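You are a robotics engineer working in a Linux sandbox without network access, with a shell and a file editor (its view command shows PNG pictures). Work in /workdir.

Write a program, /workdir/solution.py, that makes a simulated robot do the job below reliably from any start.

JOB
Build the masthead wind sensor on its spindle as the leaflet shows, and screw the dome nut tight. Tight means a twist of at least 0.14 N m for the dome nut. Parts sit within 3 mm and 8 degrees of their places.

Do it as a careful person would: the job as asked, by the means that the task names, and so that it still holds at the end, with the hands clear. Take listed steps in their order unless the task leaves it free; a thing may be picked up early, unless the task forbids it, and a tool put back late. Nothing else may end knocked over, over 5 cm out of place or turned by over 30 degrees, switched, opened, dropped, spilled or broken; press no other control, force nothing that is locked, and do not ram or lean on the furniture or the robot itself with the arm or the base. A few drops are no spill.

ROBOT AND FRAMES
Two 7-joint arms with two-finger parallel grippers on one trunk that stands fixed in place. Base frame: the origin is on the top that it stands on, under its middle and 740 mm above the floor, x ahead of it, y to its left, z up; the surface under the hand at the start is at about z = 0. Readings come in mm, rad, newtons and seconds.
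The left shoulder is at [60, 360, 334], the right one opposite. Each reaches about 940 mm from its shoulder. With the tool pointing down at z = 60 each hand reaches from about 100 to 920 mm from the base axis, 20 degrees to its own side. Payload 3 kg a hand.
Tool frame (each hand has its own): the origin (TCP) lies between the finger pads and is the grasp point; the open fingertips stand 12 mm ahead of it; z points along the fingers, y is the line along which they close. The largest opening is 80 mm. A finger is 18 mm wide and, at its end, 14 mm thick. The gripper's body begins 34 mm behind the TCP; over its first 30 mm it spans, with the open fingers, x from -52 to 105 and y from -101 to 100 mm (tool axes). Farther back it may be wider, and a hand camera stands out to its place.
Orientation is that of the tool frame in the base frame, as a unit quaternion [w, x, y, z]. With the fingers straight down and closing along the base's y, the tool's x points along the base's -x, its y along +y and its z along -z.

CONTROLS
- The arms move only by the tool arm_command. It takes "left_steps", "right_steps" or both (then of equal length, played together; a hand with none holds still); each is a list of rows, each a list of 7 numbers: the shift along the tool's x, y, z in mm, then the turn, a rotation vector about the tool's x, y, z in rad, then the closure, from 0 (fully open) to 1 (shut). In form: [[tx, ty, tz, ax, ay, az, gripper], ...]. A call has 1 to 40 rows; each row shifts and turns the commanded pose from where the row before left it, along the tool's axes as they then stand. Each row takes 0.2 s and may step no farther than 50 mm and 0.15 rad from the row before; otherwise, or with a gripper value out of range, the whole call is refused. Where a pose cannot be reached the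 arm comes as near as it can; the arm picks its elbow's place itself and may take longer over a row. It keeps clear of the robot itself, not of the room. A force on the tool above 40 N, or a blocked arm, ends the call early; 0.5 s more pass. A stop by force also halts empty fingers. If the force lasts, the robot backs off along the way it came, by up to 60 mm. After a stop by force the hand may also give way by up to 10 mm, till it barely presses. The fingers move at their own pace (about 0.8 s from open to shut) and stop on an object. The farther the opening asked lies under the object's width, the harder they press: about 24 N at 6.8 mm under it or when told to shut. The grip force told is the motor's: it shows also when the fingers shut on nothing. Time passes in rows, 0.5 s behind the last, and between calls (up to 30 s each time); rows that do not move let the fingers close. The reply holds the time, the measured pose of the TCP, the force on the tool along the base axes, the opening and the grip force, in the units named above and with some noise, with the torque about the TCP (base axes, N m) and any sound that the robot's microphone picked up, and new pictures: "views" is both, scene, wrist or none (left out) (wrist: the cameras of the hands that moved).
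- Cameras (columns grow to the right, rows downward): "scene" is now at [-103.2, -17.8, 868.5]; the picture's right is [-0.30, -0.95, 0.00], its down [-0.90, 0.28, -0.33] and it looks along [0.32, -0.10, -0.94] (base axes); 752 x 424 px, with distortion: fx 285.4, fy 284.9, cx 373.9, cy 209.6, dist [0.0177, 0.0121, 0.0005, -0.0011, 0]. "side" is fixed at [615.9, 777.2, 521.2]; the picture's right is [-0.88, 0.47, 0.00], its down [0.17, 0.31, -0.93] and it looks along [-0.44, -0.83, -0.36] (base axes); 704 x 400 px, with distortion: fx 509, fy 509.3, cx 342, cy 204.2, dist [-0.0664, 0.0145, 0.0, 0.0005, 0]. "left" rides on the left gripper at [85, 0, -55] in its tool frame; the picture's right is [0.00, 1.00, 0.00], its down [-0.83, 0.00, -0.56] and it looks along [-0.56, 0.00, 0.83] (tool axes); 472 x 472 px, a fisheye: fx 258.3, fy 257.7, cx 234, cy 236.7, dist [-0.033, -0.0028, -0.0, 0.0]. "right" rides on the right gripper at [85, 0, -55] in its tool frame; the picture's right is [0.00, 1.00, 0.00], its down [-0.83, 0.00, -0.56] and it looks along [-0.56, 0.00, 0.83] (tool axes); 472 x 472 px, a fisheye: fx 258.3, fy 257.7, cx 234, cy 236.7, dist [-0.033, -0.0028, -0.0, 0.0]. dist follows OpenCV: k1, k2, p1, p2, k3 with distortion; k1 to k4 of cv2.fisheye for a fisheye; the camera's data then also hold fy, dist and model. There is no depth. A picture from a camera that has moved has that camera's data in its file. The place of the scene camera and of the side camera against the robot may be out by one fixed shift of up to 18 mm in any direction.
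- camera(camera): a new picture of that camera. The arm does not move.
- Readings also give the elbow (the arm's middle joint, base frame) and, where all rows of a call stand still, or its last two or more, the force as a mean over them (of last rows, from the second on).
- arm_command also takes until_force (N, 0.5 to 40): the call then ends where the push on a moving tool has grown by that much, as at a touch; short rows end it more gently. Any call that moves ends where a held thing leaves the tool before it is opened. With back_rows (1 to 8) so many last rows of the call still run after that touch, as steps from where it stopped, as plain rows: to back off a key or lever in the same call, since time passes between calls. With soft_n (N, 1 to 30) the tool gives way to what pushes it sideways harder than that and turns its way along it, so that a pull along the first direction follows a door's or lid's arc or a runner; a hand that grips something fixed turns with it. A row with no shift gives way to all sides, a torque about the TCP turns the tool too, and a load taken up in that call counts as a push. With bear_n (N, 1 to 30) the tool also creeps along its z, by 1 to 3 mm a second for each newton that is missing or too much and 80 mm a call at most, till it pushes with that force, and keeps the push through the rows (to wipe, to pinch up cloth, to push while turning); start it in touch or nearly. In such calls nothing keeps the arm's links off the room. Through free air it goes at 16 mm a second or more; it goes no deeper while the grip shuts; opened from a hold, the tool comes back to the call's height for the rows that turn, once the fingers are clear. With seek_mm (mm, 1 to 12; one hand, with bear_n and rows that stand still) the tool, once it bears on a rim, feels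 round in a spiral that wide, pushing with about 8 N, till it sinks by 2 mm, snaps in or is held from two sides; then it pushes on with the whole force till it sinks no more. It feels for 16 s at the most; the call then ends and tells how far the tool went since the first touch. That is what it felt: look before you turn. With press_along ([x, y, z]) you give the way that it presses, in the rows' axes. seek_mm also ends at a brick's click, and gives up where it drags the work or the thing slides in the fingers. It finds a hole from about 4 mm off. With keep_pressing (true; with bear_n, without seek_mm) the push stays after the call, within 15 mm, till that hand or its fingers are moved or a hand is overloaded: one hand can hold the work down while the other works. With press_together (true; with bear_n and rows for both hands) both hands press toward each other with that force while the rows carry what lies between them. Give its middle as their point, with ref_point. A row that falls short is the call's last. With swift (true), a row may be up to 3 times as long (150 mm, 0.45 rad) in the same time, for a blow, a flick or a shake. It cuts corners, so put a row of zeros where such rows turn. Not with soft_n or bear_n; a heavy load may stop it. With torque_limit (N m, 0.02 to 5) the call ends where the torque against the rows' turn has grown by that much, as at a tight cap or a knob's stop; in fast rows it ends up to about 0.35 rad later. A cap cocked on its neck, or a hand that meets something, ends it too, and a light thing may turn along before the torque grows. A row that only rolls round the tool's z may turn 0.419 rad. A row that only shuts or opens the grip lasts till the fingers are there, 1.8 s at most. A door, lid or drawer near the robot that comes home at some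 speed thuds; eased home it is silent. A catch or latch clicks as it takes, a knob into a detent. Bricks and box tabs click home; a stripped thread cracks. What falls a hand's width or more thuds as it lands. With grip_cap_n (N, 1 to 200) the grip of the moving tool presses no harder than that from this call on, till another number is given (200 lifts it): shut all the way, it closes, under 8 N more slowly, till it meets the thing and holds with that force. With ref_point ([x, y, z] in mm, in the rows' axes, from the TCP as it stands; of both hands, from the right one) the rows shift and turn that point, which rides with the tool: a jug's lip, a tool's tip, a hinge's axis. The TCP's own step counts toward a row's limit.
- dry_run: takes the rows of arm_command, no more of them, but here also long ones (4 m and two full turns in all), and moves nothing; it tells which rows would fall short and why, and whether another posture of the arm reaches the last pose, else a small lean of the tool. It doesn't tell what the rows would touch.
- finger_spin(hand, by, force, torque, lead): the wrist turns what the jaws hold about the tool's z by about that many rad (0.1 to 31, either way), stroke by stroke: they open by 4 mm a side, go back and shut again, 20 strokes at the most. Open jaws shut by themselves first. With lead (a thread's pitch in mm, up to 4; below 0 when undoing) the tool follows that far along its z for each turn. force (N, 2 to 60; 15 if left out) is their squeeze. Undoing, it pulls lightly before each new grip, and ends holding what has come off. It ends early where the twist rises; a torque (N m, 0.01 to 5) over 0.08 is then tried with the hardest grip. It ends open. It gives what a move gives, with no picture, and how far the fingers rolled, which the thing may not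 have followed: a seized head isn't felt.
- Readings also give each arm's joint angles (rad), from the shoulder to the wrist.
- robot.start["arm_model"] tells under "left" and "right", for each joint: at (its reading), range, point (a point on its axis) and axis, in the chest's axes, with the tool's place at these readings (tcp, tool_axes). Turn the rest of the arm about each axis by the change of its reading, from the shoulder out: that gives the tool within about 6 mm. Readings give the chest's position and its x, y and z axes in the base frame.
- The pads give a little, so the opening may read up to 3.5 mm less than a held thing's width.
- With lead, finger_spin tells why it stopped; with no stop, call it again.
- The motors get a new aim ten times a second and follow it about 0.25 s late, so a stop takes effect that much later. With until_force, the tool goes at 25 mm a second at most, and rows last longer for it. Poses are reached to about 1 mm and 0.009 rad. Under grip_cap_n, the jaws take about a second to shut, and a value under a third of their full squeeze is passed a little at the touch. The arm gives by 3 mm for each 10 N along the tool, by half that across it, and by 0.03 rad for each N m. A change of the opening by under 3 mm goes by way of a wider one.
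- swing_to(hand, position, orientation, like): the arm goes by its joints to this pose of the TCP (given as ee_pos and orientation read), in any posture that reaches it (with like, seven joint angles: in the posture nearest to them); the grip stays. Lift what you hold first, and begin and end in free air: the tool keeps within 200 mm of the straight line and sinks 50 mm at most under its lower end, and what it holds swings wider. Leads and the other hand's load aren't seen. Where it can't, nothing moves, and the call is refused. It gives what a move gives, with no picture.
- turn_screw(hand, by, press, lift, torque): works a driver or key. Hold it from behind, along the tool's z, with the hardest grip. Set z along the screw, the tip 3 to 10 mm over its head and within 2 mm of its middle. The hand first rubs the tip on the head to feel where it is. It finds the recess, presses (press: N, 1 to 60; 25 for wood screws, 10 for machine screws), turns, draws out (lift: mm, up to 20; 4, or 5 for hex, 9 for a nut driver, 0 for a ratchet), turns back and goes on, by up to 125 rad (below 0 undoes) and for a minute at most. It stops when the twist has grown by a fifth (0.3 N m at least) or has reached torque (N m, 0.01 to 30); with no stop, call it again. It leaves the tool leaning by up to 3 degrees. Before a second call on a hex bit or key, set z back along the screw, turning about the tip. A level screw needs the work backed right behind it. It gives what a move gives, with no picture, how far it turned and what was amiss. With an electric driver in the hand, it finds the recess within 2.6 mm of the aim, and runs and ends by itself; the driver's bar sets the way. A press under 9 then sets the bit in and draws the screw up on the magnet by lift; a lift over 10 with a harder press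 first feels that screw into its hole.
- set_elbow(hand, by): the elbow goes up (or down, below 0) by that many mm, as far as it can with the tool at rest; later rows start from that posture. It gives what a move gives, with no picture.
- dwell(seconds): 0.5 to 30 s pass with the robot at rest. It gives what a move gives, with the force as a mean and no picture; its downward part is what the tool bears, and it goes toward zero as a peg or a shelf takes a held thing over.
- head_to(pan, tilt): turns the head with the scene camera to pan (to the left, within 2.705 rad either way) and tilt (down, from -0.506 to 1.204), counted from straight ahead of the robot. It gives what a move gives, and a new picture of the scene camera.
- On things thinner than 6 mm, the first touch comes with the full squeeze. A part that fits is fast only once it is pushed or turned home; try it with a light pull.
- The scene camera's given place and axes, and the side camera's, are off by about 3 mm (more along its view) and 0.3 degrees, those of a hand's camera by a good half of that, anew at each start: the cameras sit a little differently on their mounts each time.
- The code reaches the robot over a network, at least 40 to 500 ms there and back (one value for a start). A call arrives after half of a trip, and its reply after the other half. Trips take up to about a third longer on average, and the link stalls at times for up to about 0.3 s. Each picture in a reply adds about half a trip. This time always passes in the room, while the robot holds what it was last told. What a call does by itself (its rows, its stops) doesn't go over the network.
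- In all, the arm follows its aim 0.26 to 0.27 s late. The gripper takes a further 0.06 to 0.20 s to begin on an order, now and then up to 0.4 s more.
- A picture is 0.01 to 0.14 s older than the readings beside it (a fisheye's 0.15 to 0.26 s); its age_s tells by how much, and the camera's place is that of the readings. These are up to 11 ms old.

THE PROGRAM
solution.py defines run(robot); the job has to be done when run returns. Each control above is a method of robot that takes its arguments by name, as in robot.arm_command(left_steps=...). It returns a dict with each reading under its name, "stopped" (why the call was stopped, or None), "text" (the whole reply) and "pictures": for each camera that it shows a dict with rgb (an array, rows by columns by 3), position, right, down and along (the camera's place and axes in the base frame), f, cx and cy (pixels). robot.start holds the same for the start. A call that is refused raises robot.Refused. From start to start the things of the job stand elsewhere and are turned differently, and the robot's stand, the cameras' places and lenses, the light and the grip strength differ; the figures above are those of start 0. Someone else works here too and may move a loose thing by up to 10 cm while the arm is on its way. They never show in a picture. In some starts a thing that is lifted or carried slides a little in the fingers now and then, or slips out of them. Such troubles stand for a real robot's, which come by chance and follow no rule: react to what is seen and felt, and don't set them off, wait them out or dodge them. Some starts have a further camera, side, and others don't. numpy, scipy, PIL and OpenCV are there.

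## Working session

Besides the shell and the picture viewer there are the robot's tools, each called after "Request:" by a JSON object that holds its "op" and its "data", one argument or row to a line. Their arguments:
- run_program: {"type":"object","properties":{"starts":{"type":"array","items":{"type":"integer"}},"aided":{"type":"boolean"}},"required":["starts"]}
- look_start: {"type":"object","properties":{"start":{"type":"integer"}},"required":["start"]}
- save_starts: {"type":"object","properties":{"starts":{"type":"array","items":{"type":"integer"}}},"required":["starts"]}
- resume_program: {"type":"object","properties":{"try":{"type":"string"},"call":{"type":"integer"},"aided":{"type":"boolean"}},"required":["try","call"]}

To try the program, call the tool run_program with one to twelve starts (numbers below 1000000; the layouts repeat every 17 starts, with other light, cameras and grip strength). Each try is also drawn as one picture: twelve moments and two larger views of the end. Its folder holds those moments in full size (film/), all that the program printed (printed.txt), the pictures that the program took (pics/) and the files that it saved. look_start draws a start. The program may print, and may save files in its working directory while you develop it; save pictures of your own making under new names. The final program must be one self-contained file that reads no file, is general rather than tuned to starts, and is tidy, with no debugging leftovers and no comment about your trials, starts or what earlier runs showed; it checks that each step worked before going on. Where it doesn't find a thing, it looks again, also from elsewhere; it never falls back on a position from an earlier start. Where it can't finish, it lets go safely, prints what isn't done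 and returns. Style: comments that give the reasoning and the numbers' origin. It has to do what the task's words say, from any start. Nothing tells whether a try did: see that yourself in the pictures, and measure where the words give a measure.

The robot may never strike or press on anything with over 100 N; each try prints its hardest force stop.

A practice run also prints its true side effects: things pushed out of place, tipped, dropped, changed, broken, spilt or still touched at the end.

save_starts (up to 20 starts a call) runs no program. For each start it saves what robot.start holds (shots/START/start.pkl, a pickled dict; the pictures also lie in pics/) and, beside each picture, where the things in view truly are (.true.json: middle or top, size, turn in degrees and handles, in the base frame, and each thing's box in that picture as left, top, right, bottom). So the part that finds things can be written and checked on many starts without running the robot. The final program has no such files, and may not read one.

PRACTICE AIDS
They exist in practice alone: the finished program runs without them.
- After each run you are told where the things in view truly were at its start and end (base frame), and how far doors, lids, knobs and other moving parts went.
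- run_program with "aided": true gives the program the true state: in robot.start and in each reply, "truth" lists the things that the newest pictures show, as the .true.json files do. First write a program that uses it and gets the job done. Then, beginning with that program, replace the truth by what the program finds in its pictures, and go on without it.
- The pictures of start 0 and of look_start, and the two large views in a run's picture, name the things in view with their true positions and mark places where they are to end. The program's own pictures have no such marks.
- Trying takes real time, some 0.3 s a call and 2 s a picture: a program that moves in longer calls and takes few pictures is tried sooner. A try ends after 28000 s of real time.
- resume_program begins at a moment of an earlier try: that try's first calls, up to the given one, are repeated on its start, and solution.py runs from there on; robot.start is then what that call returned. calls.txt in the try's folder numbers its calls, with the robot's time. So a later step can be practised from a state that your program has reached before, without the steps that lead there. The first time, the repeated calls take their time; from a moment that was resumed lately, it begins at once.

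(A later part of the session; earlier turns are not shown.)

```bash
cd /workdir && cat src/c_sight.py
```

```text
# ---------------------------------------------------------------------------------------------
# The gripper's own shape (tool frame), measured with the other hand's camera
# ---------------------------------------------------------------------------------------------
DOWN = np.diag([-1., 1., -1., 1.])
CAMERA = pose(np.array([[0, 1, 0], [-0.8268, 0, -0.5624], [-0.5624, 0, 0.8268]]).T, (85, 0, -55))


def hand_boxes(opening):
    """Middles and half sizes of the boxes that make up a gripper."""
    w = opening / 2
    boxes = [((-19, 19), (-103, 103), (-107, -34)),                                # body
             ((-44, 44), (-44, 44), (-160, -92)), ((-20, 20), (-103, 103), (-150, -107)),   # flange, handle
             ((-53, -19), (-16, 16), (-83, -42)),                                  # the box on its back
             ((19, 50), (-5, 5), (-97, -79)), ((50, 80), (-5, 5), (-86, -68)),     # the camera's strut
             ((73, 110), (-14, 14), (-88, -49))]                                   # the camera
    for s in (1, -1):                                                              # a finger, from its pad up
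        boxes += [((-9, 9), (s * w, s * (w + 14)), (-9, 12)), ((-10, 10), (s * (w + 8), s * (w + 21)), (-16, -4)),
                  ((-10.5, 10.5), (s * (w + 12), s * (w + 27)), (-34, -14))]
    boxes = np.array(boxes, float)
    return boxes.mean(2), np.abs(boxes[..., 1] - boxes[..., 0]) / 2


def hand_hides(T, opening, eye, points, grow=0.):
    mid, half = hand_boxes(opening)
    a, b = apply(inv(T), eye), apply(inv(T), points)
    keep = (np.abs(a - mid) > half + 6).any(1)          # a camera isn't hidden by its own housing
    d = (b - a)[:, None] + 1e-9
    t1, t2 = (mid[keep] - half[keep] - grow - a) / d, (mid[keep] + half[keep] + grow - a) / d
    enter, leave = np.minimum(t1, t2).max(2), np.maximum(t1, t2).min(2)
    return ((enter < leave) & (leave > 0) & (enter < 1)).any(1)


def eye_pose(point, azimuth, elevation, distance, roll=0.):
    """The tool pose from which the hand's camera looks at the point along that way (degrees)."""
    a, e = rad(azimuth), rad(elevation)
    look, right = np.array([np.cos(a) * np.cos(e), np.sin(a) * np.cos(e), -np.sin(e)]), np.array([-np.sin(a), np.cos(a), 0])
    return pose(np.stack([right, np.cross(look, right), look], 1), point - distance * look) @ turn(EZ, roll) @ inv(CAMERA)


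# ---------------------------------------------------------------------------------------------
# Fitting shapes to the edges in the hand cameras' pictures
# ---------------------------------------------------------------------------------------------
class View:
    def __init__(self, picture, mount, seat, grippers, links=()):
        self.rgb, self.grippers, self.links = np.ascontiguousarray(picture['rgb']), grippers, links
        self.mount, self.seat, self.T = mount, seat, mount @ twist(seat)
        self.focal, self.centre = np.array([picture['f'], picture['fy']]), np.array([picture['cx'], picture['cy']])
        self.dist = np.asarray(picture['dist'], float)
        # Grey parts are as bright as the bench, so colour differences count as edges too.
        r, g, b = np.moveaxis(self.rgb.astype(np.float32) / 255, 2, 0)
        self.tones = np.dstack([(r + g + b) / 3, 1.5 * (g - (r + b) / 2), r - b])

    def lens(self, P):
        r = np.hypot(P[..., 0], P[..., 1]) + 1e-9
        theta = np.arctan2(r, P[..., 2])
        gain = theta * np.polyval([*self.dist[3::-1], 1], theta ** 2) / r
        return P[..., :2] * gain[..., None] * self.focal + self.centre

    def project(self, points):
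        return self.lens(apply(inv(self.T), points))

    def shows(self, points, blockers=()):
        """Which points are inside the fisheye's circle and not behind an arm or a known thing."""
        uv, eye = self.project(points), self.T[:3, 3]
        ok = (norm(uv - self.centre, axis=1) < 0.56 * len(self.rgb)) & (uv > 5).all(1) & (uv < len(self.rgb) - 6).all(1)
        for T, opening in self.grippers:
            ok[ok] = ~hand_hides(T, opening, eye, points[ok], 0.7)
        sight = points - eye
        for middle, radius in self.links:       # the balls round the links are a little too large
            along = np.clip(sight @ (middle - eye) / (sight * sight).sum(1), 0, 1)
            ok &= norm(eye + along[:, None] * sight - middle, axis=1) > 0.85 * radius
        for shape, T in blockers:
            for solid in shape.solids:
                ok[ok] = ~solid.hides(apply(inv(T), eye), apply(inv(T), points[ok]))
        return ok

    def colours(self):
        """How far each pixel has each of the kit's colours (0 to 1). Log ratios against the green bench
        close by cancel shade and colour cast. The bounds lie between the values measured on the things."""
        def ramp(x, zero, one):
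            return np.clip((x - zero) / (one - zero), 0, 1)

        def blur(image):
            small = cv2.resize(image, None, fx=0.25, fy=0.25, interpolation=cv2.INTER_AREA)
            return cv2.resize(sum(w * cv2.GaussianBlur(small, (0, 0), s) for s, w in ((1.5, 1), (5, 0.1), (15, 0.01))), image.shape[::-1])
        r, g, b = np.moveaxis(np.log(cv2.GaussianBlur(self.rgb.astype(np.float32), (0, 0), 0.7) + 8), 2, 0)
        green, warm, light = g - (r + b) / 2, r - b, (r + g + b) / 3
        likely = (green > 0.07) & (green < 0.35) & (np.abs(warm) < 0.4) & (light > 3.6)
        usual = np.median(np.c_[green[likely], warm[likely]], 0) if likely.sum() > 2000 else (0.14, 0.)
        green = green / np.float32(usual[0])
        bench = np.exp(-((green - 1) / 0.3) ** 2) * (np.abs(warm - usual[1]) < 0.3) * (light > 3.5) + np.float32(1e-6)
        warm, light = [x - blur(x * bench) / blur(bench) for x in (warm, light)]
        plain = ramp(green, 0.7, 0.45) * ramp(warm, 0.35, 0.2) * ramp(warm, -0.8, -0.55)
        return {'bench': ramp(green, 0.45, 0.75) * ramp(green, 1.8, 1.5) * ramp(np.abs(warm), 0.35, 0.2) * ramp(light, -1.2, -0.9),
                'plain': plain, 'black': ramp(light, -0.5, -0.9) * ramp(green, 1.1, 0.7) * ramp(np.abs(warm), 0.7, 0.5),
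                'grey': plain * ramp(light, -1.3, -0.7) * np.maximum(ramp(light, 0.5, 0.25), ramp(warm, -0.01, -0.06)),
                'white': plain * ramp(light, 0.1, 0.4) * ramp(warm, -0.12, -0.05), 'blue': ramp(warm, -0.55, -0.9),
                'yellow': ramp(warm, 0.25, 0.6) * ramp(green, 1., 1.6), 'orange': ramp(warm, 0.3, 0.7) * ramp(green, 0.3, -0.2),
                'wood': ramp(warm, 0.25, 0.45) * ramp(green, -0.3, 0.1) * ramp(green, 1.6, 1.2)}


def read(image, uv):
    uv = uv.astype(np.float32)
    return cv2.remap(image, uv[..., 0], uv[..., 1], cv2.INTER_CUBIC, borderMode=cv2.BORDER_REPLICATE)


class Edges:
    """For each edge sample of a shape, the edges of a picture within `reach` px across it."""

    def __init__(self, view, shape, T, reach, blockers):
        i = shape.edges_seen(apply(inv(T), view.T[:3, 3]))
        i = i[view.shows(apply(T, shape.points[i]), blockers)]
        self.count = len(i)
        if not self.count:
            return
        C = inv(view.T) @ T
        self.P = apply(C, shape.points[i])
        uv = view.lens(self.P)
        slope = np.stack([view.lens(self.P + 0.01 * e) - uv for e in np.eye(3)], 2) / 0.01
        step, outward = [np.einsum('nij,nj->ni', slope, v[i] @ C[:3, :3].T) for v in (shape.step, shape.outward)]
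        along = unit(step)
        across = along[:, ::-1] * [-1, 1]
        across *= np.where((outward * across).sum(1) < 0, -1, 1)[:, None]
        self.pull = np.einsum('ni,nij->nj', across, slope)      # px across the edge for each mm
        self.span, self.owner = np.minimum(norm(step, axis=1), 4), shape.owner[i]
        offsets = np.arange(-reach - 1.5, reach + 1.6, 0.5)
        line = uv[:, None] + offsets[:, None] * across[:, None]
        profile = sum(read(view.tones, line + a * along[:, None]) for a in (-1.2, 0, 1.2)) / 3
        rise = profile[:, 3:] - profile[:, :-3]
        size = norm(rise, axis=2)
        a, b, c = size[:, :-2], size[:, 1:-1], size[:, 2:]
        self.at = offsets[1:-4] + 0.75 + 0.25 * np.clip((a - c) / np.minimum(a - 2 * b + c, -1e-9), -1, 1)
        # A step counts against the brightness around it, so that black parts and shade aren't lost.
        contrast = b / (0.12 + (profile[:, 4:-1, 0] + profile[:, 1:-4, 0]) / 2)
        peak = (b >= a) & (b > c) & (~shape.hole[i, None] | (rise[:, 1:-1, 0] > 0))
        self.sure = peak * contrast ** 2 / (contrast ** 2 + 0.07 ** 2)
        self.worth = self.sure * (0.35 + 0.65 * np.minimum(contrast / 0.35, 1))

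    def choose(self, moved, spread):
        """Each sample's distance to its likeliest edge, and that edge's weight."""
        miss = self.at - moved[:, None]
        like = self.worth / (1 + (miss / spread) ** 2) ** 2
        best = np.arange(self.count), like.argmax(1)
        return miss[best], like[best] * self.span / 2

    def support(self, moved):
        return (self.sure * np.exp(-0.5 * ((self.at - moved[:, None]) / 0.9) ** 2)).max(1)


COARSE = ((10, 4.), (7, 2.5), (4, 1.5), (2, 0.8))       # (search reach, tolerance) in px, round by round
FINE = ((4, 1.5), (2, 0.8), (2, 0.6))


def fit(shape, T, views, sigma, rounds=COARSE, blockers=(), camera=None, axes=np.eye(3)):
    """Refine the pose T, which is believed to within sigma (mm along the three axes, degrees round
    them). Returns the pose and the share of the shape's edges that the pictures bear out. With
    `camera` (a 6-vector, changed in place) the camera's seat on its hand is fitted as well."""
    # The seat is off by about 2 mm (more along the view) and 0.2 degrees.
    weight = np.diag(1 / np.r_[sigma[:3], rad(sigma[3:]), [2, 2, 3, *rad([0.2] * 3)] if camera is not None else [1e-6] * 6] ** 2)
    for corner in (np.s_[:3, :3], np.s_[3:6, 3:6]):
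        weight[corner] = axes @ weight[corner] @ axes.T
    first, mid, score = T, apply(T, shape.mid), 0.
    for reach, spread in rounds:
        centre, found = apply(T, shape.mid), []
        for view in views:
            if camera is not None:
                view.T = view.mount @ twist(camera)
            e = Edges(view, shape, T, reach, blockers)
            if e.count:
                pull = e.pull @ view.T[:3, :3].T
                found.append((e, np.c_[pull, np.cross(apply(view.T, e.P) - centre, pull), -e.pull, -np.cross(e.P, e.pull)]))
        if sum(e.count for e, _ in found) < 15:
            return T, 0.
        drift = np.r_[centre - mid, rotvec(T[:3, :3] @ first[:3, :3].T), np.zeros(6) if camera is None else camera]
        x = np.zeros(12)
        for _ in range(6):
            H, g = weight, -weight @ (drift + x)
            for e, J in found:
                miss, w = e.choose(J @ x, spread)
                H, g = H + J.T @ (J * w[:, None]), g + J.T @ (w * miss)
            x = x + np.linalg.solve(H, g)
        T = shift(*x[:3]) @ about(centre, pose(rot(x[3:6]))) @ T
        if camera is not None:
            camera += x[6:]
        score = sum(e.support(J @ x) @ e.span for e, J in found) / sum(e.span.sum() for e, _ in found)
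    return T, score


def evidence(shape, T, views, blockers):
    """The length of edge (px) that the pictures bear out, beyond the 30 % that any pose gets by chance.
    Unlike the share, it doesn't favour a pose that hides most of the shape."""
    return sum((e.support(np.zeros(e.count)) - 0.3) @ e.span for e in (Edges(v, shape, T, 2, blockers) for v in views) if e.count)


def best_fit(shape, guesses, views, sigma, blockers=(), rounds=COARSE, axes=np.eye(3)):
    T = max((fit(shape, G, views, sigma, rounds, blockers, axes=axes)[0] for G in guesses), key=lambda T: evidence(shape, T, views, blockers))
    return fit(shape, T, views, sigma, FINE, blockers, axes=axes)


# ---------------------------------------------------------------------------------------------
# Finding things: the pictures' colours are laid out on a plan of the bench, and a thing's
# outline from above is tried at every place and turn
# ---------------------------------------------------------------------------------------------
class BenchPlan:
    CELL = 2.

    def __init__(self, views, low, high, blockers=()):
        self.views, self.low, self.blockers, self.layers = views, np.asarray(low, float), blockers, {}
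        self.grid = np.dstack(np.meshgrid(*[np.arange(a, b, self.CELL) for a, b in zip(low, high)]))
        self.free = np.ones(self.grid.shape[:2], np.float32)        # not taken up by a known thing
        for x, y, radius in ((0, 0, 58), (60, 360, 82), (60, -360, 82)):      # the camera stand and the arms' feet
            self.free *= norm(self.grid - (x, y), axis=2) > radius

    def layer(self, colour, height):
        """The colour's share at that height. Near and steep views count most: they smear least."""
        height = 8 * round(height / 8)
        if height not in self.layers:
            P = np.dstack([self.grid, np.full(self.free.shape, height)]).astype(np.float32)
            coarse, seen = P[2::4, 2::4], []
            for view in self.views:
                d = view.T[:3, 3] - coarse
                weight = view.shows(coarse.reshape(-1, 3), self.blockers).reshape(d.shape[:2]) * (300 * d[..., 2] / (d * d).sum(2)) ** 3
                seen.append((view, view.project(P), cv2.resize(weight.astype(np.float32), self.free.shape[::-1])))
            total = sum(w for _, _, w in seen) + 1e-4
            self.layers[height] = functools.cache(lambda c: sum(read(view.colours[c], uv) * w for view, uv, w in seen) / total)
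        return self.free * self.layers[height](colour)

    def outline(self, solids, T, size, origin):
        mask = np.zeros(size, np.uint8)
        for solid in solids:
            corners = (apply(T, solid.corners)[:, :2] - origin) / self.CELL
            cv2.fillConvexPoly(mask, cv2.convexHull(np.round(16 * corners).astype(np.int32)), 1, shift=4)
        return mask

    def take_out(self, shape, T):
        self.free *= 1 - self.outline(shape.solids, T, self.free.shape, self.low)

    def candidates(self, solids, rest, turns, count):
        """The best (score, pose) of a thing that rests so: by the share of each solid's colour within
        its outline, less that share in a rim 8 mm wide. Bench in the rim counts for it."""
        corners, groups = np.vstack([apply(rest, s.corners) for s in solids]), {}
        n, height = int(norm(corners[:, :2], axis=1).max() / self.CELL) + 6, (corners[:, 2].min() + corners[:, 2].max()) / 2
        for solid in solids:
            if not solid.flat:
                groups.setdefault(solid.colour, []).append(solid)
        scores = np.zeros((len(turns), *self.free.shape), np.float32)
        for colour, group in groups.items():
            layer = self.layer(colour, height) - 0.5 * self.layer('bench', height)
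            for score, a in zip(scores, turns):
                masks = np.array([self.outline([s], turn(EZ, a) @ rest, (2 * n + 1,) * 2, -n * self.CELL) for s in group])
                wide, near = [cv2.dilate(masks.max(0), cv2.getStructuringElement(cv2.MORPH_ELLIPSE, (w, w))) for w in (9, 3)]
                kernel = (masks / masks.sum((1, 2), keepdims=True)).mean(0) - (wide - near) / (wide - near).sum()
                score += cv2.filter2D(layer, -1, kernel.astype(np.float32), borderType=cv2.BORDER_CONSTANT) / len(groups)
        found = []
        for _ in range(count):
            k, row, column = np.unravel_index(scores.argmax(), scores.shape)
            found.append((scores[k, row, column] / 1.5, shift(*self.grid[row, column], 0) @ turn(EZ, turns[k]) @ rest))
            # The next one has to lie 20 mm or 40 degrees from this one.
            scores[np.abs(wrap(np.asarray(turns) - turns[k])) < 40, max(0, row - 10):row + 11, max(0, column - 10):column + 11] = -1
        return found
```

```bash
cd /workdir && cat src/d_arm.py
```

```text
# ---------------------------------------------------------------------------------------------
# The arms: kinematics, what they must keep clear of, and ways from pose to pose
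# ---------------------------------------------------------------------------------------------
# Balls round a gripper (tool frame x, y, z, radius), for its distance from the other arm.
HAND_BALLS = np.array([(0, y, -72, 46) for y in (-75, -25, 25, 75)] + [(0, y, -12, 30) for y in (-45, 0, 45)]
                      + [(90, 0, -68, 26), (45, 0, -85, 20), (-36, 0, -62, 30), (0, 70, -125, 30), (0, -70, -125, 30)], float)
# Elbow-up postures to start the search from; the left arm is the right one's mirror image.
SEEDS = np.array([[*upper, roll, 1.2, spin] for roll, spin in ((0, -0.8), (1.3, -2.3), (-1.3, 0.8)) for upper in (
    (0.5, 0.2, 0.2, 2.3), (1.3, 0.6, -0.8, 2.3), (-0.3, 0.6, 1.0, 2.3), (-0.6, -0.8, 1.5, 2.5), (1.8, -0.8, -1.5, 2.5))])

REST = np.array([-0.65, -0.25, 0., 2.3, 0., 1.1, 0.])       # turned out over its own end of the bench
CRUISE = 32.        # mm: in free air a hand stays over the tallest part, wherever that may have been moved to


class Arm:
    def __init__(self, name, model, chest):
        self.name, self.side = name, 1 if name == 'left' else -1
        self.at, (self.lo, self.hi) = np.array(model['at']), np.array(model['range']).T
        self.point, self.axis = apply(chest, model['point']), unit(np.array(model['axis']) @ chest[:3, :3].T)
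        self.tool = chest @ pose(np.array(model['tool_axes']).T, model['tcp'])
        self.skew = np.cross(np.eye(3), self.axis[:, None])
        # Balls round the links (joint, middle, radius). The forearm's last stretch is cranked inward.
        P, A, tcp, z = self.point, self.axis, self.tool[:3, 3], self.tool[:3, 2]
        up, fore, crank = unit(P[2] - P[1]), A[4] * np.sign(A[4] @ (P[4] - P[3])), -self.side * A[5]
        balls = [(0, P[1] + 60 * A[1], 72), (0, P[1] - 60 * A[1], 72), (1, P[1] + 110 * up, 66), (1, P[1] + 200 * up, 66),
                 (2, P[1] + 265 * up, 66), (2, P[3] + 55 * A[3], 62), (2, P[3] - 55 * A[3], 62), (3, P[4] - 325 * fore, 66),
                 (4, P[4] - 260 * fore, 62), (4, P[4] - 200 * fore + 15 * crank, 62), (4, P[4] - 140 * fore + 65 * crank, 48),
                 (4, P[4] - 70 * fore + 85 * crank, 45), (4, P[4] + 75 * crank, 60), (5, P[4], 60),
                 (5, tcp - 207 * z, 52), (5, tcp - 250 * z, 54), (6, tcp - 160 * z, 48)]
        self.link_balls = len(balls)
        balls += [(6, apply(self.tool, b[:3]), b[3]) for b in HAND_BALLS]
        self.ball_joint, self.ball_middle, self.radius = [np.array(c) for c in zip(*balls)]
        self.closure = 0.
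        self.seat = np.zeros(6)                             # how its camera's seat differs from the nominal one
        self.part, self.held, self.width = None, None, 0.   # what it holds, that thing's pose in the tool, its width
        self.exit = None                                    # the pose to back out to from a tight place
        self.claim = None                                   # postures that the other arm must leave room for
        self.shunned = []                                   # postures that the robot refused to swing to

    def frames(self, q):
        d = (np.atleast_2d(q) - self.at)[..., None, None]
        R = np.eye(3) + np.sin(d) * self.skew + (1 - np.cos(d)) * (self.skew @ self.skew)
        F = np.zeros(R.shape[:2] + (4, 4))
        F[..., :3, :3], F[..., :3, 3], F[..., 3, 3] = R, self.point - (R @ self.point[..., None])[..., 0], 1
        for j in range(1, 7):
            F[:, j] = F[:, j - 1] @ F[:, j]
        return F

    def fk(self, q):
        return self.frames(q)[:, 6] @ self.tool

    def balls(self, q):
        F = self.frames(q)[:, self.ball_joint]
        return (F[..., :3, :3] @ self.ball_middle[..., None])[..., 0] + F[..., :3, 3]

    def gap_to(self, middles, radius, parked=False):
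        """The least distance of each set of balls from this arm, as it stands or is about to move."""
        return np.min([(norm(middles[:, :, None] - own, axis=-1) - radius[:, None] - self.radius).min((1, 2))
                       for own in self.balls(REST if parked else self.q if self.claim is None else self.claim)], 0)

    def gap_beside(self, path, other_q):
        """Like gap_to along a path, for hands that are meant to meet: they count only at its end."""
        gaps = norm(self.balls(path)[:, :, None] - self.other.balls(other_q), axis=-1) - self.radius[:, None] - self.other.radius
        gaps[:-1, self.link_balls - 1:, self.link_balls - 1:] = np.inf
        return min(gaps.min() - 5, gaps[-1].min() - 20)

    def slack(self, q):
        return np.minimum(q - self.lo, self.hi - q).min(-1)

    def ik(self, T, q, rounds, shun_limits=0.):
        """Damped least squares, many poses at once. Without shun_limits it moves the joints least,
        as the robot does in rows. 300 mm weigh as much as 1 rad."""
        q, T = np.array(np.atleast_2d(q), float), T.reshape(-1, 4, 4)
        for it in range(rounds + 1):
            F = self.frames(q)
            now = F[:, 6] @ self.tool
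            e = np.c_[(T[:, :3, 3] - now[:, :3, 3]) / 300, rotvec(T[:, :3, :3] @ now[:, :3, :3].transpose(0, 2, 1))]
            miss = norm(e, axis=1)
            if it == rounds or (miss.max() < 1e-4 and not shun_limits):
                return q, miss
            axis = (F[..., :3, :3] @ self.axis[..., None])[..., 0]
            point = (F[..., :3, :3] @ self.point[..., None])[..., 0] + F[..., :3, 3]
            J = np.concatenate([np.cross(axis, now[:, None, :3, 3] - point) / 300, axis], 2)
            e *= np.minimum(1, 0.5 / (miss + 1e-9))[:, None]
            push = shun_limits * (it < rounds - 4) * (np.exp((self.lo - q) / 0.25) - np.exp((q - self.hi) / 0.25))
            free = np.ones_like(q)
            for _ in range(2):          # a second time without the joints that press on their stops
                Jf = J * free[..., None]
                Jt = Jf.transpose(0, 2, 1)
                dq = free * push + (Jf @ np.linalg.solve(Jt @ Jf + 1e-3 * np.eye(6), e[..., None] - Jt @ push[..., None]))[..., 0]
                free = free * ~(((q >= self.hi) & (dq > 0)) | ((q <= self.lo) & (dq < 0)))
                if free.all():
                    break
            q = np.clip(q + dq * np.minimum(1, 0.5 / (np.abs(dq).max(1) + 1e-9))[:, None], self.lo, self.hi)

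    def follow(self, q, poses):
        """The postures that straight rows through these poses lead to; None if they can't be followed."""
        out, T = [q], self.fk(q)[0]
        for goal in poses:
            w, d = rotvec(T[:3, :3].T @ goal[:3, :3]), goal[:3, 3] - T[:3, 3]
            n = int(max(norm(d) / 12, norm(w) / 0.07)) + 1
            for a in np.arange(1, n + 1) / n:
                (q,), miss = self.ik(pose(T[:3, :3] @ rot(w * a), T[:3, 3] + a * d), out[-1], 4)
                if miss[0] > 3e-3 or self.slack(q) < 0.04 or np.abs(q - out[-1]).max() > 0.35:
                    return None
                out.append(q)
            T = goal
        return np.array(out)


class Room:
    """Named clouds of points, each with the margin that is to be kept from it."""

    def __init__(self):
        self.things, self.merged = {}, {}

    def put(self, name, points, margin):
        self.things[name], self.merged = (np.asarray(points, float), margin), {}

    def forget(self, name):
        self.things.pop(name, None)
        self.merged = {}

    def cloud(self, skip=()):
        if skip not in self.merged:
            use = [thing for name, thing in self.things.items() if name not in skip]
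            points = np.vstack([p for p, _ in use])
            self.merged[skip] = points, np.concatenate([np.full(len(p), float(m)) for p, m in use]), cKDTree(points)
        return self.merged[skip]

    def hand_gap(self, T, opening, skip=(), far=12., floor=0.):
        """How far a gripper at each of these poses is from breaking a margin (mm, at most `far`)."""
        (points, margins, _), (mid, half), T = self.cloud(skip), hand_boxes(opening), T.reshape(-1, 4, 4)
        corners = (mid[:, None] + half[:, None] * CORNERS).reshape(-1, 3)
        height = T[:, 2, :3] @ corners.T + T[:, 2, 3:] - floor
        # The fingertips are meant to come close to the bench; the rest keeps 3 mm off.
        gap = np.where(corners[:, 2] > -10, 8 * height - 4, height - 3).min(1, initial=far)
        centre = T[:, :3, 3] - 70 * T[:, :3, 2]
        for first in range(0, len(T), 100):
            c = centre[first:first + 100]
            i, j = np.nonzero((c * c).sum(1)[:, None] + (points * points).sum(1) - 2 * c @ points.T < (135 + far + margins) ** 2)
            i += first
            local = np.einsum('nk,nkj->nj', points[j] - T[i, :3, 3], T[i, :3, :3]).astype(np.float32)
            least = np.full(len(i), 1e3, np.float32)
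            for m, h in zip(mid.astype(np.float32), half.astype(np.float32)):
                x, y, z = (np.abs(local - m) - h).T
                outside = np.sqrt(np.maximum(x, 0) ** 2 + np.maximum(y, 0) ** 2 + np.maximum(z, 0) ** 2)
                least = np.minimum(least, outside + np.minimum(np.maximum(np.maximum(x, y), z), 0))
            np.minimum.at(gap, i, least - margins[j])
        return gap

    def ball_gap(self, middles, radius, skip=()):
        _, margins, tree = self.cloud(skip)
        d, j = tree.query(middles.reshape(-1, 3), distance_upper_bound=140)
        d = (d - np.append(margins, 0)[j]).reshape(middles.shape[:-1])
        return (np.minimum(d, middles[..., 2]) - radius).min(-1)


class Setback(Exception):
    """A step didn't go as planned; the caller looks again and tries anew."""


class Mover:
    def __init__(self, robot):
        self.robot, self.room, self.random = robot, Room(), np.random.default_rng(0)
        chest = pose(np.array(robot.start['chest axes']).T, robot.start['chest position'])
        self.arms = self.left, self.right = [Arm(n, robot.start['arm_model'][n], chest) for n in ('left', 'right')]
        self.left.other, self.right.other = self.right, self.left
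        self.note(robot.start, *self.arms)
        # The robot's own fixed parts: the camera stand between the arms, its head, the arms' feet.
        # The robot itself lets no hand come nearer to a foot than about 24 mm.
        self.room.put('stand', np.vstack([tube_cloud((0, 0, 0), (0, 0, 66), 49, 8), tube_cloud((0, 0, 66), (0, 0, 90), 34, 10),
                                          box_cloud((-118, 72), (-26, 26), (90, 107), 7), tube_cloud((-5, 0, 107), (-140, 0, 800), 20, 14)]), 3.5)
        self.room.put('head', tube_cloud((-90, 0, 780), (-90, 0, 1000), 130, 40), 20)
        for name, y in (('left foot', 360), ('right foot', -360)):
            self.room.put(name, np.vstack([tube_cloud((60, y, 0), (60, y, 140), 76, 14), tube_cloud((60, y, 140), (60, y, 230), 58, 16),
                                           box_cloud((-95, 60), (y - 96, y + 96), (0, 60), 20)]), 24)

    def note(self, reply, *unsure):
        """Take in a reply's readings. Rows go on from the commanded pose (`aim`), not from the
        measured one (`T`); where the robot chose its own end, the measured pose stands in for it."""
        for arm in self.arms:
            if arm.name + '_ee_pos' in reply:
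                w, x, y, z = reply[arm.name + '_orientation']
                arm.T = pose(Rotation.from_quat([x, y, z, w]).as_matrix(), reply[arm.name + '_ee_pos'])
                arm.q, arm.opening = np.array(reply[arm.name + '_joint angles']), reply[arm.name + '_opening']
                arm.force = np.array(reply[arm.name + '_force'])
                if arm in unsure:
                    arm.aim = arm.T
        return reply

    def pictures(self, *arms):
        """A picture is up to 0.26 s old, so the arms rest first; their readings then place the cameras."""
        self.note(self.robot.dwell(seconds=0.5))
        grippers = [(a.T, a.opening) for a in self.arms]
        links = [ball for a in self.arms for ball in zip(a.balls(a.q)[0, :a.link_balls], a.radius)]
        return [View(self.robot.camera(camera=a.name)['pictures'][a.name], a.T @ CAMERA, a.seat, grippers, links) for a in arms]

    # -- clearance ----------------------------------------------------------------------------
    def arm_gap(self, arm, q, parked=False):
        """The least distance of the links from the room, the arm's own shoulder and the other arm
        (as it stands, or as it would stand if parked)."""
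        C, r, n = arm.balls(q), arm.radius, arm.link_balls
        gaps = [self.room.ball_gap(C[:, 2:8], r[2:8] + 6, (arm.name + ' foot',)), self.room.ball_gap(C[:, 8:n], r[8:n] + 3),
                (norm(C[:, 12:, None] - C[:, None, :4], axis=-1) - r[12:, None] - r[:4]).min((1, 2)) - 10,
                # Nothing is known of the room beyond the bench, so the arm stays over it.
                (np.minimum(np.minimum(C[..., 0] + 330, 800 - C[..., 0]), 860 - np.abs(C[..., 1])) - r).min(1),
                arm.other.gap_to(C, r, parked) - 15]
        return np.min(gaps + [100 * norm(np.atleast_2d(q) - bad, axis=1) - 25 for bad in arm.shunned], 0)

    def gap(self, arm, q):
        T = arm.fk(q)
        gap = np.minimum(self.arm_gap(arm, q), self.room.hand_gap(T, arm.opening, floor=CRUISE))
        if arm.part:
            load = apply(arm.held, arm.part.shape.cloud[::2]) @ T[:, :3, :3].transpose(0, 2, 1) + T[:, None, :3, 3]
            gap = np.min([gap, self.room.ball_gap(load, 3.), load[..., 2].min(1) - CRUISE, arm.other.gap_to(load[:, ::4], np.zeros(1))], 0)
        return gap

    def postures(self, arm, T, parked=False):
        """For each pose the best posture and its cost (infinite where there is none): near the
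        present one, off the joints' stops, well clear of things, the elbow high and the wrist bent."""
        _, first, again = np.unique(np.round(T.reshape(-1, 16), 2) + 0., axis=0, return_index=True, return_inverse=True)
        # Few poses get more seeds: in a tight spot, the elbow's place decides.
        T, more = T.reshape(-1, 4, 4)[first], np.tile(SEEDS, (min(4, 30 // len(first)), 1))
        seeds = np.vstack([arm.q, SEEDS, np.clip(more + self.random.normal(0, 0.5, more.shape), arm.lo, arm.hi)])
        q, miss = arm.ik(np.repeat(T, len(seeds), 0), np.tile(seeds, (len(T), 1)), 28, 0.4)
        slack, cost = arm.slack(q), np.full(len(q), np.inf)
        ok = np.flatnonzero((miss < 2e-3) & (slack > 0.08) & (q[:, 3] > 0.7))      # not stretched straight
        if len(ok):
            gap, elbow = self.arm_gap(arm, q[ok], parked), arm.balls(q[ok])[:, 5:7, 2].mean(1)
            cost[ok] = np.where(gap > 3, 0.25 * np.abs(q[ok] - arm.q).max(1) + 4 * np.maximum(0, 0.4 - slack[ok])
                                + np.maximum(0, 30 - gap) / 30 + np.maximum(0, 560 - elbow) / 250 + np.clip(0.4 - q[ok, 5], 0, 0.6), np.inf)
        best = (cost.reshape(len(T), -1).argmin(1) + len(seeds) * np.arange(len(T)))[again.ravel()]
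        return q[best], cost[best]

    # -- ways through free air ----------------------------------------------------------------
    def clear_along(self, arm, q, ends):
        """A way keeps 10 mm beyond all margins, save near an end that is tighter than that itself."""
        for part in (q[2::5], q):       # a quick look first
            if len(part):
                p = arm.fk(part)[:, :3, 3]
                need = np.min([np.minimum(10, gap - 1 + 0.1 * norm(p - end, axis=1)) for end, gap in ends], 0)
                if (self.gap(arm, part) < need).any():
                    return False
        return True

    def route(self, arm, goal):
        """The shortest chain of straight joint moves to the goal, checked lazily. Ways over the two
        ends are tried first, then ever more random postures near those already known."""
        ends = [(arm.fk(q)[0, :3, 3], self.gap(arm, q)[0]) for q in (arm.q, goal)]
        nodes, known = [arm.q, goal], {}
        for attempt in range(5):
            if attempt == 1:
                for q in (arm.q, goal):
                    T = arm.fk(q)[0]
                    away = np.array([G for d in (60, 140, 240, 340) for G in (shift(0, 0, d) @ T, T @ shift(0, 0, -d))])
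                    found, miss = arm.ik(away, np.tile(q, (len(away), 1)), 15, 0.2)
                    nodes += list(found[(miss < 1e-2) & (arm.slack(found) > 0.08)])
            elif attempt > 1:
                a, b = np.array(nodes)[self.random.integers(len(nodes), size=(2, 60 * attempt))]
                q = a + (b - a) * self.random.random((len(a), 1)) + self.random.normal(0, 0.12 * attempt, a.shape)
                q = np.clip(q, arm.lo + 0.15, arm.hi - 0.15)
                nodes += list(q[(self.gap(arm, q) > 10) & (arm.fk(q)[:, 2, 2] < 0.3)][:12 * attempt])
            Q = np.array(nodes)
            P = arm.fk(Q)[:, :3, 3]
            cost = norm(Q[:, None] - Q, axis=2) + norm(P[:, None] - P, axis=2) / 150 + 0.3
            for _ in range(40 * attempt + 1):
                heap, done = [(0., [0])], set()
                while heap and heap[0][1][-1] != 1:
                    c, path = heapq.heappop(heap)
                    if path[-1] not in done:
                        done.add(path[-1])
                        for j in set(range(len(Q))) - done:
                            if known.get(frozenset((path[-1], j)), True):
                                heapq.heappush(heap, (c + cost[path[-1], j], path + [j]))
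                if not heap:
                    break
                path = heap[0][1]
                for i, j in zip(path, path[1:]):
                    if frozenset((i, j)) not in known:
                        steps = np.linspace(Q[i], Q[j], int(np.abs(Q[j] - Q[i]).max() / 0.035) + 2)
                        known[frozenset((i, j))] = self.clear_along(arm, steps, ends)
                    if not known[frozenset((i, j))]:
                        break
                else:
                    return Q[path]
        return None

    def swing(self, arm, q, T, halvings=3):
        """False if the robot refuses. With a nearly straight wrist it finds only short ways."""
        x, y, z, w = Rotation.from_matrix(T[:3, :3]).as_quat()
        try:
            reply = self.robot.swing_to(hand=arm.name, position=T[:3, 3].tolist(), orientation=[w, x, y, z], like=q.tolist())
        except self.robot.Refused:
            print('REFUSED', arm.name, halvings, arm.q, q, arm.other.q)  #D
            if not halvings:
                arm.shunned.append(q)
                return False
            half = (arm.q + q) / 2
            return self.swing(arm, half, arm.fk(half)[0], halvings - 1) and self.swing(arm, q, T, halvings - 1)
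        arm.aim = T
        self.note(reply, *(self.arms if reply['stopped'] else ()))
        self.feel(arm)
        if reply['stopped']:
            raise Setback(reply['stopped'])
        return True

    def travel(self, arm, q, T):
        """Go to pose T in posture q; False if no way is found. Swings are kept short (1.2 rad), so
        that the robot's own way is the one that was checked."""
        for _ in range(3):
            path = self.route(arm, q) if self.arm_gap(arm, q)[0] > 0 else None
            if path is None:
                break
            stops = [s for a, b in zip(path, path[1:]) for s in np.linspace(a, b, int(np.abs(b - a).max() / 1.2) + 2)[1:]]
            if all(self.swing(arm, s, arm.fk(s)[0]) for s in stops[:-1]) and self.swing(arm, q, T):
                return True
        return False

    def go_to_best(self, arm, poses, costs):
        """Travel to the best of these poses that can be reached; False if there is none."""
        order = np.argsort(costs, kind='stable')
        for first in range(0, min(len(order), 400), 20):
            batch = order[first:first + 20]
            q, cost = self.postures(arm, poses[batch])
            if any(np.isfinite(cost[i]) and self.travel(arm, q[i], poses[batch[i]]) for i in np.argsort(cost + costs[batch])[:4]):
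                return True
        return False

    def park(self, arm):
        """If the other arm bars the way, that one goes first."""
        def rest(a):
            return np.abs(a.q - REST).max() < 0.3 or self.travel(a, REST, a.fk(REST)[0])
        if not (rest(arm) or (rest(arm.other) and rest(arm))):
            raise Setback(f'no way to park the {arm.name} arm')

    # -- rows ---------------------------------------------------------------------------------
    def feel(self, arm):
        """The pads give by up to 3.5 mm; jaws that have closed farther have lost what they held."""
        if arm.part and arm.opening < arm.width - 4.5:
            part, arm.part = arm.part, None
            part.T, part.sure = arm.T @ arm.held, False
            raise Setback(f'the {part.name} slipped out of the fingers')

    def command(self, arm, rows, **options):
        """True if the rows ran to their end."""
        for first in range(0, len(rows), 40):
            reply = self.robot.arm_command(**{arm.name + '_steps': rows[first:first + 40]}, views='none', **options)
            self.note(reply, *([arm] if reply['stopped'] else []))
            self.feel(arm)
            if reply['stopped']:
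                return False
        return True

    def move(self, arm, goal, step=20., spin=0.14, **options):
        w, d = rotvec(arm.aim[:3, :3].T @ goal[:3, :3]), goal[:3, 3] - arm.aim[:3, 3]
        n = int(max(norm(d) / step, norm(w) / spin)) + 1
        rows = [[*((arm.aim[:3, :3] @ rot(w * i / n)).T @ d / n).tolist(), *(w / n).tolist(), arm.closure] for i in range(n)]
        arm.aim = goal
        return self.command(arm, rows, **options)

    def glide(self, arm, goal, **options):
        """A straight move that is to meet nothing."""
        if not self.move(arm, goal, **options) or apart(arm.T, goal)[0] > 4:
            arm.aim = arm.T
            raise Setback(f'the {arm.name} hand was held up on its way')

    def grip(self, arm, opening):
        closure = float(np.clip(1 - opening / 80, 0, 1))
        if closure != arm.closure:
            arm.closure = closure
            self.command(arm, [[0.] * 6 + [closure]])
```

```bash
cd /workdir && cat src/e_look.py
```

```text
# ---------------------------------------------------------------------------------------------
# Looking: where the things are, and where a camera has to be to see them
# ---------------------------------------------------------------------------------------------
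BENCH = (30, -590), (720, 590)       # the corners of the stretch of bench that is searched
KIT = ('vane hub', 'nose weight', 'tail fin', 'spacer collar', 'cup hub', 'cup arm 1', 'cup arm 2', 'cup arm 3', 'dome nut')


class Part:
    def __init__(self, name):
        self.name, self.kind = name, name.rstrip(' 123')
        self.shape, self.T = SHAPES[self.kind], None
        self.mounted = False
        self.hub, self.socket, self.seated = None, None, None       # a mounted arm's hub, socket, and pose on that hub
        self.worth = 0.         # how well the pictures showed it
        self.sure = False       # its pose is good enough to plan a grasp by

    @property
    def middle(self):
        return apply(self.T, self.shape.mid)


class Watcher(Mover):
    def __init__(self, robot):
        super().__init__(robot)
        self.parts, self.base, self.fixtures = {name: Part(name) for name in KIT}, None, []

    def set_part(self, part, T):
        part.T = T
        if T is None:
            self.room.forget(part.name)
        else:
            self.room.put(part.name, apply(T, part.shape.cloud), 2.5)

    def set_base(self, T):
        self.base = T
        self.room.put('base', apply(T, np.vstack([box_cloud((-42, 42), (-50, 50), (0, 5.2), 5), tube_cloud((0, 0, 5), (0, 0, HOUSING_TOP), 19.5, 4)])), 2.5)
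        self.room.put('spindle', apply(T, tube_cloud((0, 0, HOUSING_TOP), (0, 0, SPINDLE_TOP), 4, 3)), 2.5)

    def blockers(self, *save):
        return [(BASE, self.base)] + self.fixtures + [(p.shape, p.T) for p in self.parts.values() if p not in save and p.T is not None]

    def loose_parts(self):
        return [p for p in self.parts.values() if not p.mounted]

    # -- taking the cameras somewhere ---------------------------------------------------------
    def vantage(self, arm, point, rate, distances, skip=()):
        """Take the hand's camera to the place round `point` that rate(azimuth, elevation, distance,
        roll) finds cheapest, among those with a free line of sight. False if there is none."""
        wishes = np.array([(a, e, d, r) for a in range(-180, 180, 15) for d in distances
                           for e, r in ((15, 180), (28, 180), (42, 180), (56, 180), (72, 180), (85, 0), (65, 0), (45, 0))])
        poses = np.array([eye_pose(point, *w) for w in wishes])
        eyes = (poses @ CAMERA)[:, :3, 3]
        sight = point + np.linspace(0.25, 0.9, 14)[:, None] * (eyes - point)[:, None]
        hand = HAND_BALLS[:, :3] @ poses[:, :3, :3].transpose(0, 2, 1) + poses[:, None, :3, 3]
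        ok = np.flatnonzero((self.room.ball_gap(sight, 6., skip) > 0) & (arm.other.gap_to(hand, HAND_BALLS[:, 3]) > 18))
        ok = ok[self.room.hand_gap(poses[ok], arm.opening, floor=CRUISE) > 8]
        costs = np.array([rate(*w) for w in wishes[ok]])
        return self.go_to_best(arm, poses[ok], costs)

    def sweep(self, spots):
        """Pictures of the bench: each hand looks at these spots (x, y, elevation, distance) on its own side."""
        views = []
        for arm in self.arms if self.left.T[0, 3] > self.right.T[0, 3] else self.arms[::-1]:
            self.park(arm.other)
            for x, y, elevation, distance in spots:
                wishes = [(a, more) for more in (0, 70, 140) for a in (0, -45, 45, -90)]
                poses = np.array([eye_pose(np.array([x, arm.side * y, 0.]), arm.side * a, elevation, distance + more) for a, more in wishes])
                ok = self.room.hand_gap(poses, arm.opening) > 8
                if self.go_to_best(arm, poses[ok], np.array([abs(a) / 90 + more / 50 for a, more in wishes])[ok]):
                    views += self.pictures(arm)
        return views

    def close_ups(self, point, wishes, skip, distances=(150, 190, 250, 320)):
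        """Pictures of a point by the nearer hand, one for each wished elevation, from sides well apart."""
        for arm in sorted(self.arms, key=lambda a: -a.side * point[1]):
            self.park(arm.other)
            views = []
            for elevation in wishes:
                def rate(a, e, d, r):
                    way = (eye_pose(point, a, e, d, r) @ CAMERA)[:3, 3] - point
                    return abs(e - elevation) / 25 + d / 70 + sum(max(0, 60 - angle(way, v.T[:3, 3] - point)) / 12 for v in views)
                if self.vantage(arm, point, rate, distances, skip):
                    views += self.pictures(arm)
            if len(views) == len(wishes):
                return views
        raise Setback('no place to look from')

    # -- finding things -----------------------------------------------------------------------
    def find_fixtures(self, views):
        """The leaflet, the base and the racks. Nothing is kept unless all of them are seen."""
        plan, half_turn, found = BenchPlan(views, *BENCH), np.arange(-90, 90, 5), []
        # Of the leaflet only the foot is matched, which lies in the same place for every view.
        for shape, solid, turns in ((LEAFLET, block((0, 70), (-210, 210), (0, 1), 'plain'), np.arange(-45, 46, 3)),
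                                    (BASE, block((-42, 42), (-50, 50), (0, 5), 'plain'), half_turn),
                                    *[(rack, rack.solids[0], half_turn) for rack in RACKS[::-1]]):
            fits = [(share, *fit(shape, T, views, (6, 6, 0.01, 0.01, 0.01, 4), COARSE, found))
                    for share, T in plan.candidates([solid], np.eye(4), turns, 2)]
            share, T, score = max(fits, key=lambda f: f[0] + f[2])
            if share + score < 0.75:
                return False
            found.append((shape, T))
            plan.take_out(shape, T)
        (_, leaflet), (_, base), *racks = found
        self.fixtures = [(LEAFLET, leaflet)] + racks
        self.set_base(base)
        self.room.put('racks', np.vstack([apply(T, box_cloud(*np.c_[s.corners.min(0), s.corners.max(0)], 5)) for s, T in racks]), 3)
        side = np.vstack([np.linspace((0, 0), (152, 263), 30), np.linspace((152, 263), (193, 0), 8)])
        self.room.put('leaflet', apply(leaflet, [(x, y, z) for x, z in side for y in range(-210, 211, 10)]), 9)
        return True

    def settle(self, kind, T, views, blockers, rounds=COARSE):
        """Fit a loose part near pose T, in the four nearest views that show it. It is taken to lie
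        flat unless the pictures speak against that: it may lean on the base plate or a neighbour."""
        shape, keys = SHAPES[kind], apply(T, SHAPES[kind].cloud[::20])
        views = sorted((v for v in views if v.shows(keys, blockers).mean() > 0.5), key=lambda v: norm(v.T[:3, 3] - T[:3, 3]))[:4]
        T, score = fit(shape, laid_flat(kind, T), views, (4, 4, 0.1, 0.5, 0.5, 12), rounds, blockers)
        if kind in SOCKETS and score > 0.2:
            T, score = best_fit(shape, socket_turns(kind, T), views, (1, 1, 0.1, 0.1, 0.1, 12), blockers, COARSE[2:])
        if len(views) > 1 and score > 0.2:
            tilted, better = fit(shape, T, views, (3, 3, 3, 12, 12, 8), rounds, blockers)
            if better > score + 0.07:
                return tilted, better
        return T, score

    def likeliest(self, kind, plan, close):
        """(worth, pose, usual) of the place where the plan's views best show a part of that kind.
        In far views the unusual ways of lying are hard to tell, so they count less."""
        guesses, best, tries = [], (0., None, False), 5 if close else 3
        for k, rest in enumerate(RESTS[kind]):
            turns = [0] if kind in ROUND and abs(rest[2, 2]) > 0.99 else np.arange(0, 360, 12)
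            guesses += [(0.7 * share - (k > 0) * (0.05 if close else 0.15), k, T)
                        for share, T in plan.candidates(SHAPES[kind].solids, rest, turns, tries) if share > 0.1]
        for share, k, T in sorted(guesses, key=lambda g: -g[0])[:2 * tries]:
            if share + 0.8 > best[0]:       # edge scores hardly exceed 0.8
                T, score = self.settle(kind, T, plan.views, plan.blockers, COARSE if close else COARSE[1:])
                if share + score > best[0]:
                    best = share + score, T, k == 0
        return best

    def find_parts(self, views, parts, around=None, reach=0.):
        """Place those of the parts that these views show, on the whole bench or (from close views)
        within reach of a point; return the others. In shade white passes for grey and grey for black,
        so the most certain part is placed first, and its spot is then closed to the others."""
        close = around is not None
        plan = BenchPlan(views, *((around[:2] - reach, around[:2] + reach) if close else BENCH), self.blockers(*parts))
        missing, options = list(parts), {}
        for shape, T in plan.blockers[1:]:
            if shape not in RACKS:
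                plan.take_out(shape, T)
        if self.parts['tail fin'] in parts:         # it stands in a rack; for the others the racks are left out
            options['tail fin'] = self.likeliest('tail fin', plan, close)
        for shape, T in self.fixtures[1:]:
            plan.take_out(shape, T)
        while missing:
            options = {kind: options.get(kind) or self.likeliest(kind, plan, close) for kind in dict.fromkeys(p.kind for p in missing)}
            part = max(missing, key=lambda p: options[p.kind][0])
            worth, T, usual = options.pop(part.kind)
            if worth < 0.65:        # true parts come to 0.9 and more, chance likenesses to 0.6
                break
            self.set_part(part, T)
            plan.take_out(part.shape, T)
            part.worth, part.sure = worth, close or (usual and worth > 1.)
            missing.remove(part)
            options = {kind: o for kind, o in options.items() if o[1] is None or norm(apply(o[1], SHAPES[kind].mid) - part.middle) > 60}
        return missing

    def calibrate(self):
        """Each camera sits a millimetre or two off its nominal place, which is more than the play of
        a bore on the spindle. Pictures of the base from several sides tell the seats and the base's pose."""
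        found, views = [], {}
        for arm in sorted(self.arms, key=lambda a: -np.abs(a.q - REST).max()):
            self.park(arm.other)
            views[arm], centre = [], apply(self.base, (0, 0, 70))
            for wish in ((-80, 56, 180), (-135, 28, 180), (-30, 28, 180), (-100, 45, 0)):
                def rate(a, e, d, r):
                    return (abs(wrap(a - arm.side * wish[0])) + 2 * abs(e - wish[1]) + abs(r - wish[2]) / 3 + d / 3) / 40
                if self.vantage(arm, centre, rate, (170, 210), ('base', 'spindle')):
                    views[arm] += self.pictures(arm)
            T, score = fit(BASE, self.base, views[arm], (8, 8, 0.01, 0.01, 0.01, 5), COARSE + FINE, self.blockers()[1:], arm.seat)
            print('cal', arm.name, len(views[arm]), round(score, 2), T[:2, 3], arm.seat[:3], deg(arm.seat[3:]))  #D
            if len(views[arm]) < 3 or score < 0.5:
                raise Setback('the base was not seen well enough')
            found.append(T)
        self.set_base(shift(*np.mean([T[:2, 3] for T in found], 0), 0) @ turn(EZ, heading(sum(T[:3, 0] for T in found))))
        for arm in self.arms:
            fit(BASE, self.base, views[arm], (0.01,) * 6, FINE, self.blockers()[1:], arm.seat)
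        return views[self.left] + views[self.right]

    def search(self, parts):
        """Look over the whole bench from 270 mm up, and for what is missing again from other spots.
        Until the parts are found the hands keep over the tallest one, the fin in its rack."""
        self.room.put('unseen', box_cloud((150, 700), (-600, 600), (64, 65), 25), 10)
        views = []
        try:
            for spots in (((400, 150, 85, 270), (500, 360, 85, 270), (280, 400, 85, 270), (170, 130, 85, 270)),
                          ((620, 400, 70, 330), (300, 540, 85, 330), (60, 190, 85, 330), (330, 30, 85, 300))):
                views += self.sweep(spots)
                dump(self, 'search', views)  #D
                missing = self.find_parts(views, parts)
                print('search', '; '.join(f'{p.name} {p.middle[:2].round()} {p.worth:.2f}' for p in parts if p.T is not None), 'missing', [p.name for p in missing])  #D
                if not missing and min(p.worth for p in parts) > 0.8:
                    break
        finally:
            self.room.forget('unseen')
        for part in missing:
            self.set_part(part, None)
        return views

    def survey(self):
        # Until the leaflet is found, the hands keep over its height wherever it could stand.
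        self.room.put('unseen', box_cloud((330, 800), (-450, 450), (0, 275), 30), 10)
        views = []
        for spots in (((500, 170, 65, 460), (230, 200, 85, 410)), ((600, 330, 55, 520), (300, 40, 85, 450), (230, 400, 85, 420))):
            views += self.sweep(spots)
            if self.find_fixtures(views):
                break
        else:
            raise Setback('the base, the leaflet or a rack is not to be seen')
        views += self.search(self.loose_parts())
        views += self.calibrate()
        for view in views:
            view.T = view.mount @ twist(view.seat)
        for part in self.loose_parts():
            if part.T is not None:
                self.set_part(part, self.settle(part.kind, part.T, views, self.blockers(part), COARSE[1:])[0])
        for part in self.loose_parts():
            # What touches something else may lean on it, or have been mixed up with it.
            part.sure = part.sure and (part.kind == 'tail fin' or self.room.cloud((part.name,))[2].query(apply(part.T, part.shape.cloud))[0].min() > 6)
        return views

    def inspect(self, part):
        """Find the part anew in two close pictures. Look-alikes next to it are found anew with it."""
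        point = part.middle
        others = [p for p in self.loose_parts() if p is not part and p.T is not None and norm(p.middle - point) < 75
                  and p.shape.solids[0].colour == part.shape.solids[0].colour]
        views = self.close_ups(point, (72, 50), tuple(p.name for p in (part, *others)))
        dump(self, 'inspect', views)  #D
        # Whoever moves a thing takes it 100 mm at most; 50 more take in all of its outline.
        for p in self.find_parts(views, [part, *others], point, 150.):
            p.sure = False
        return part.sure
```

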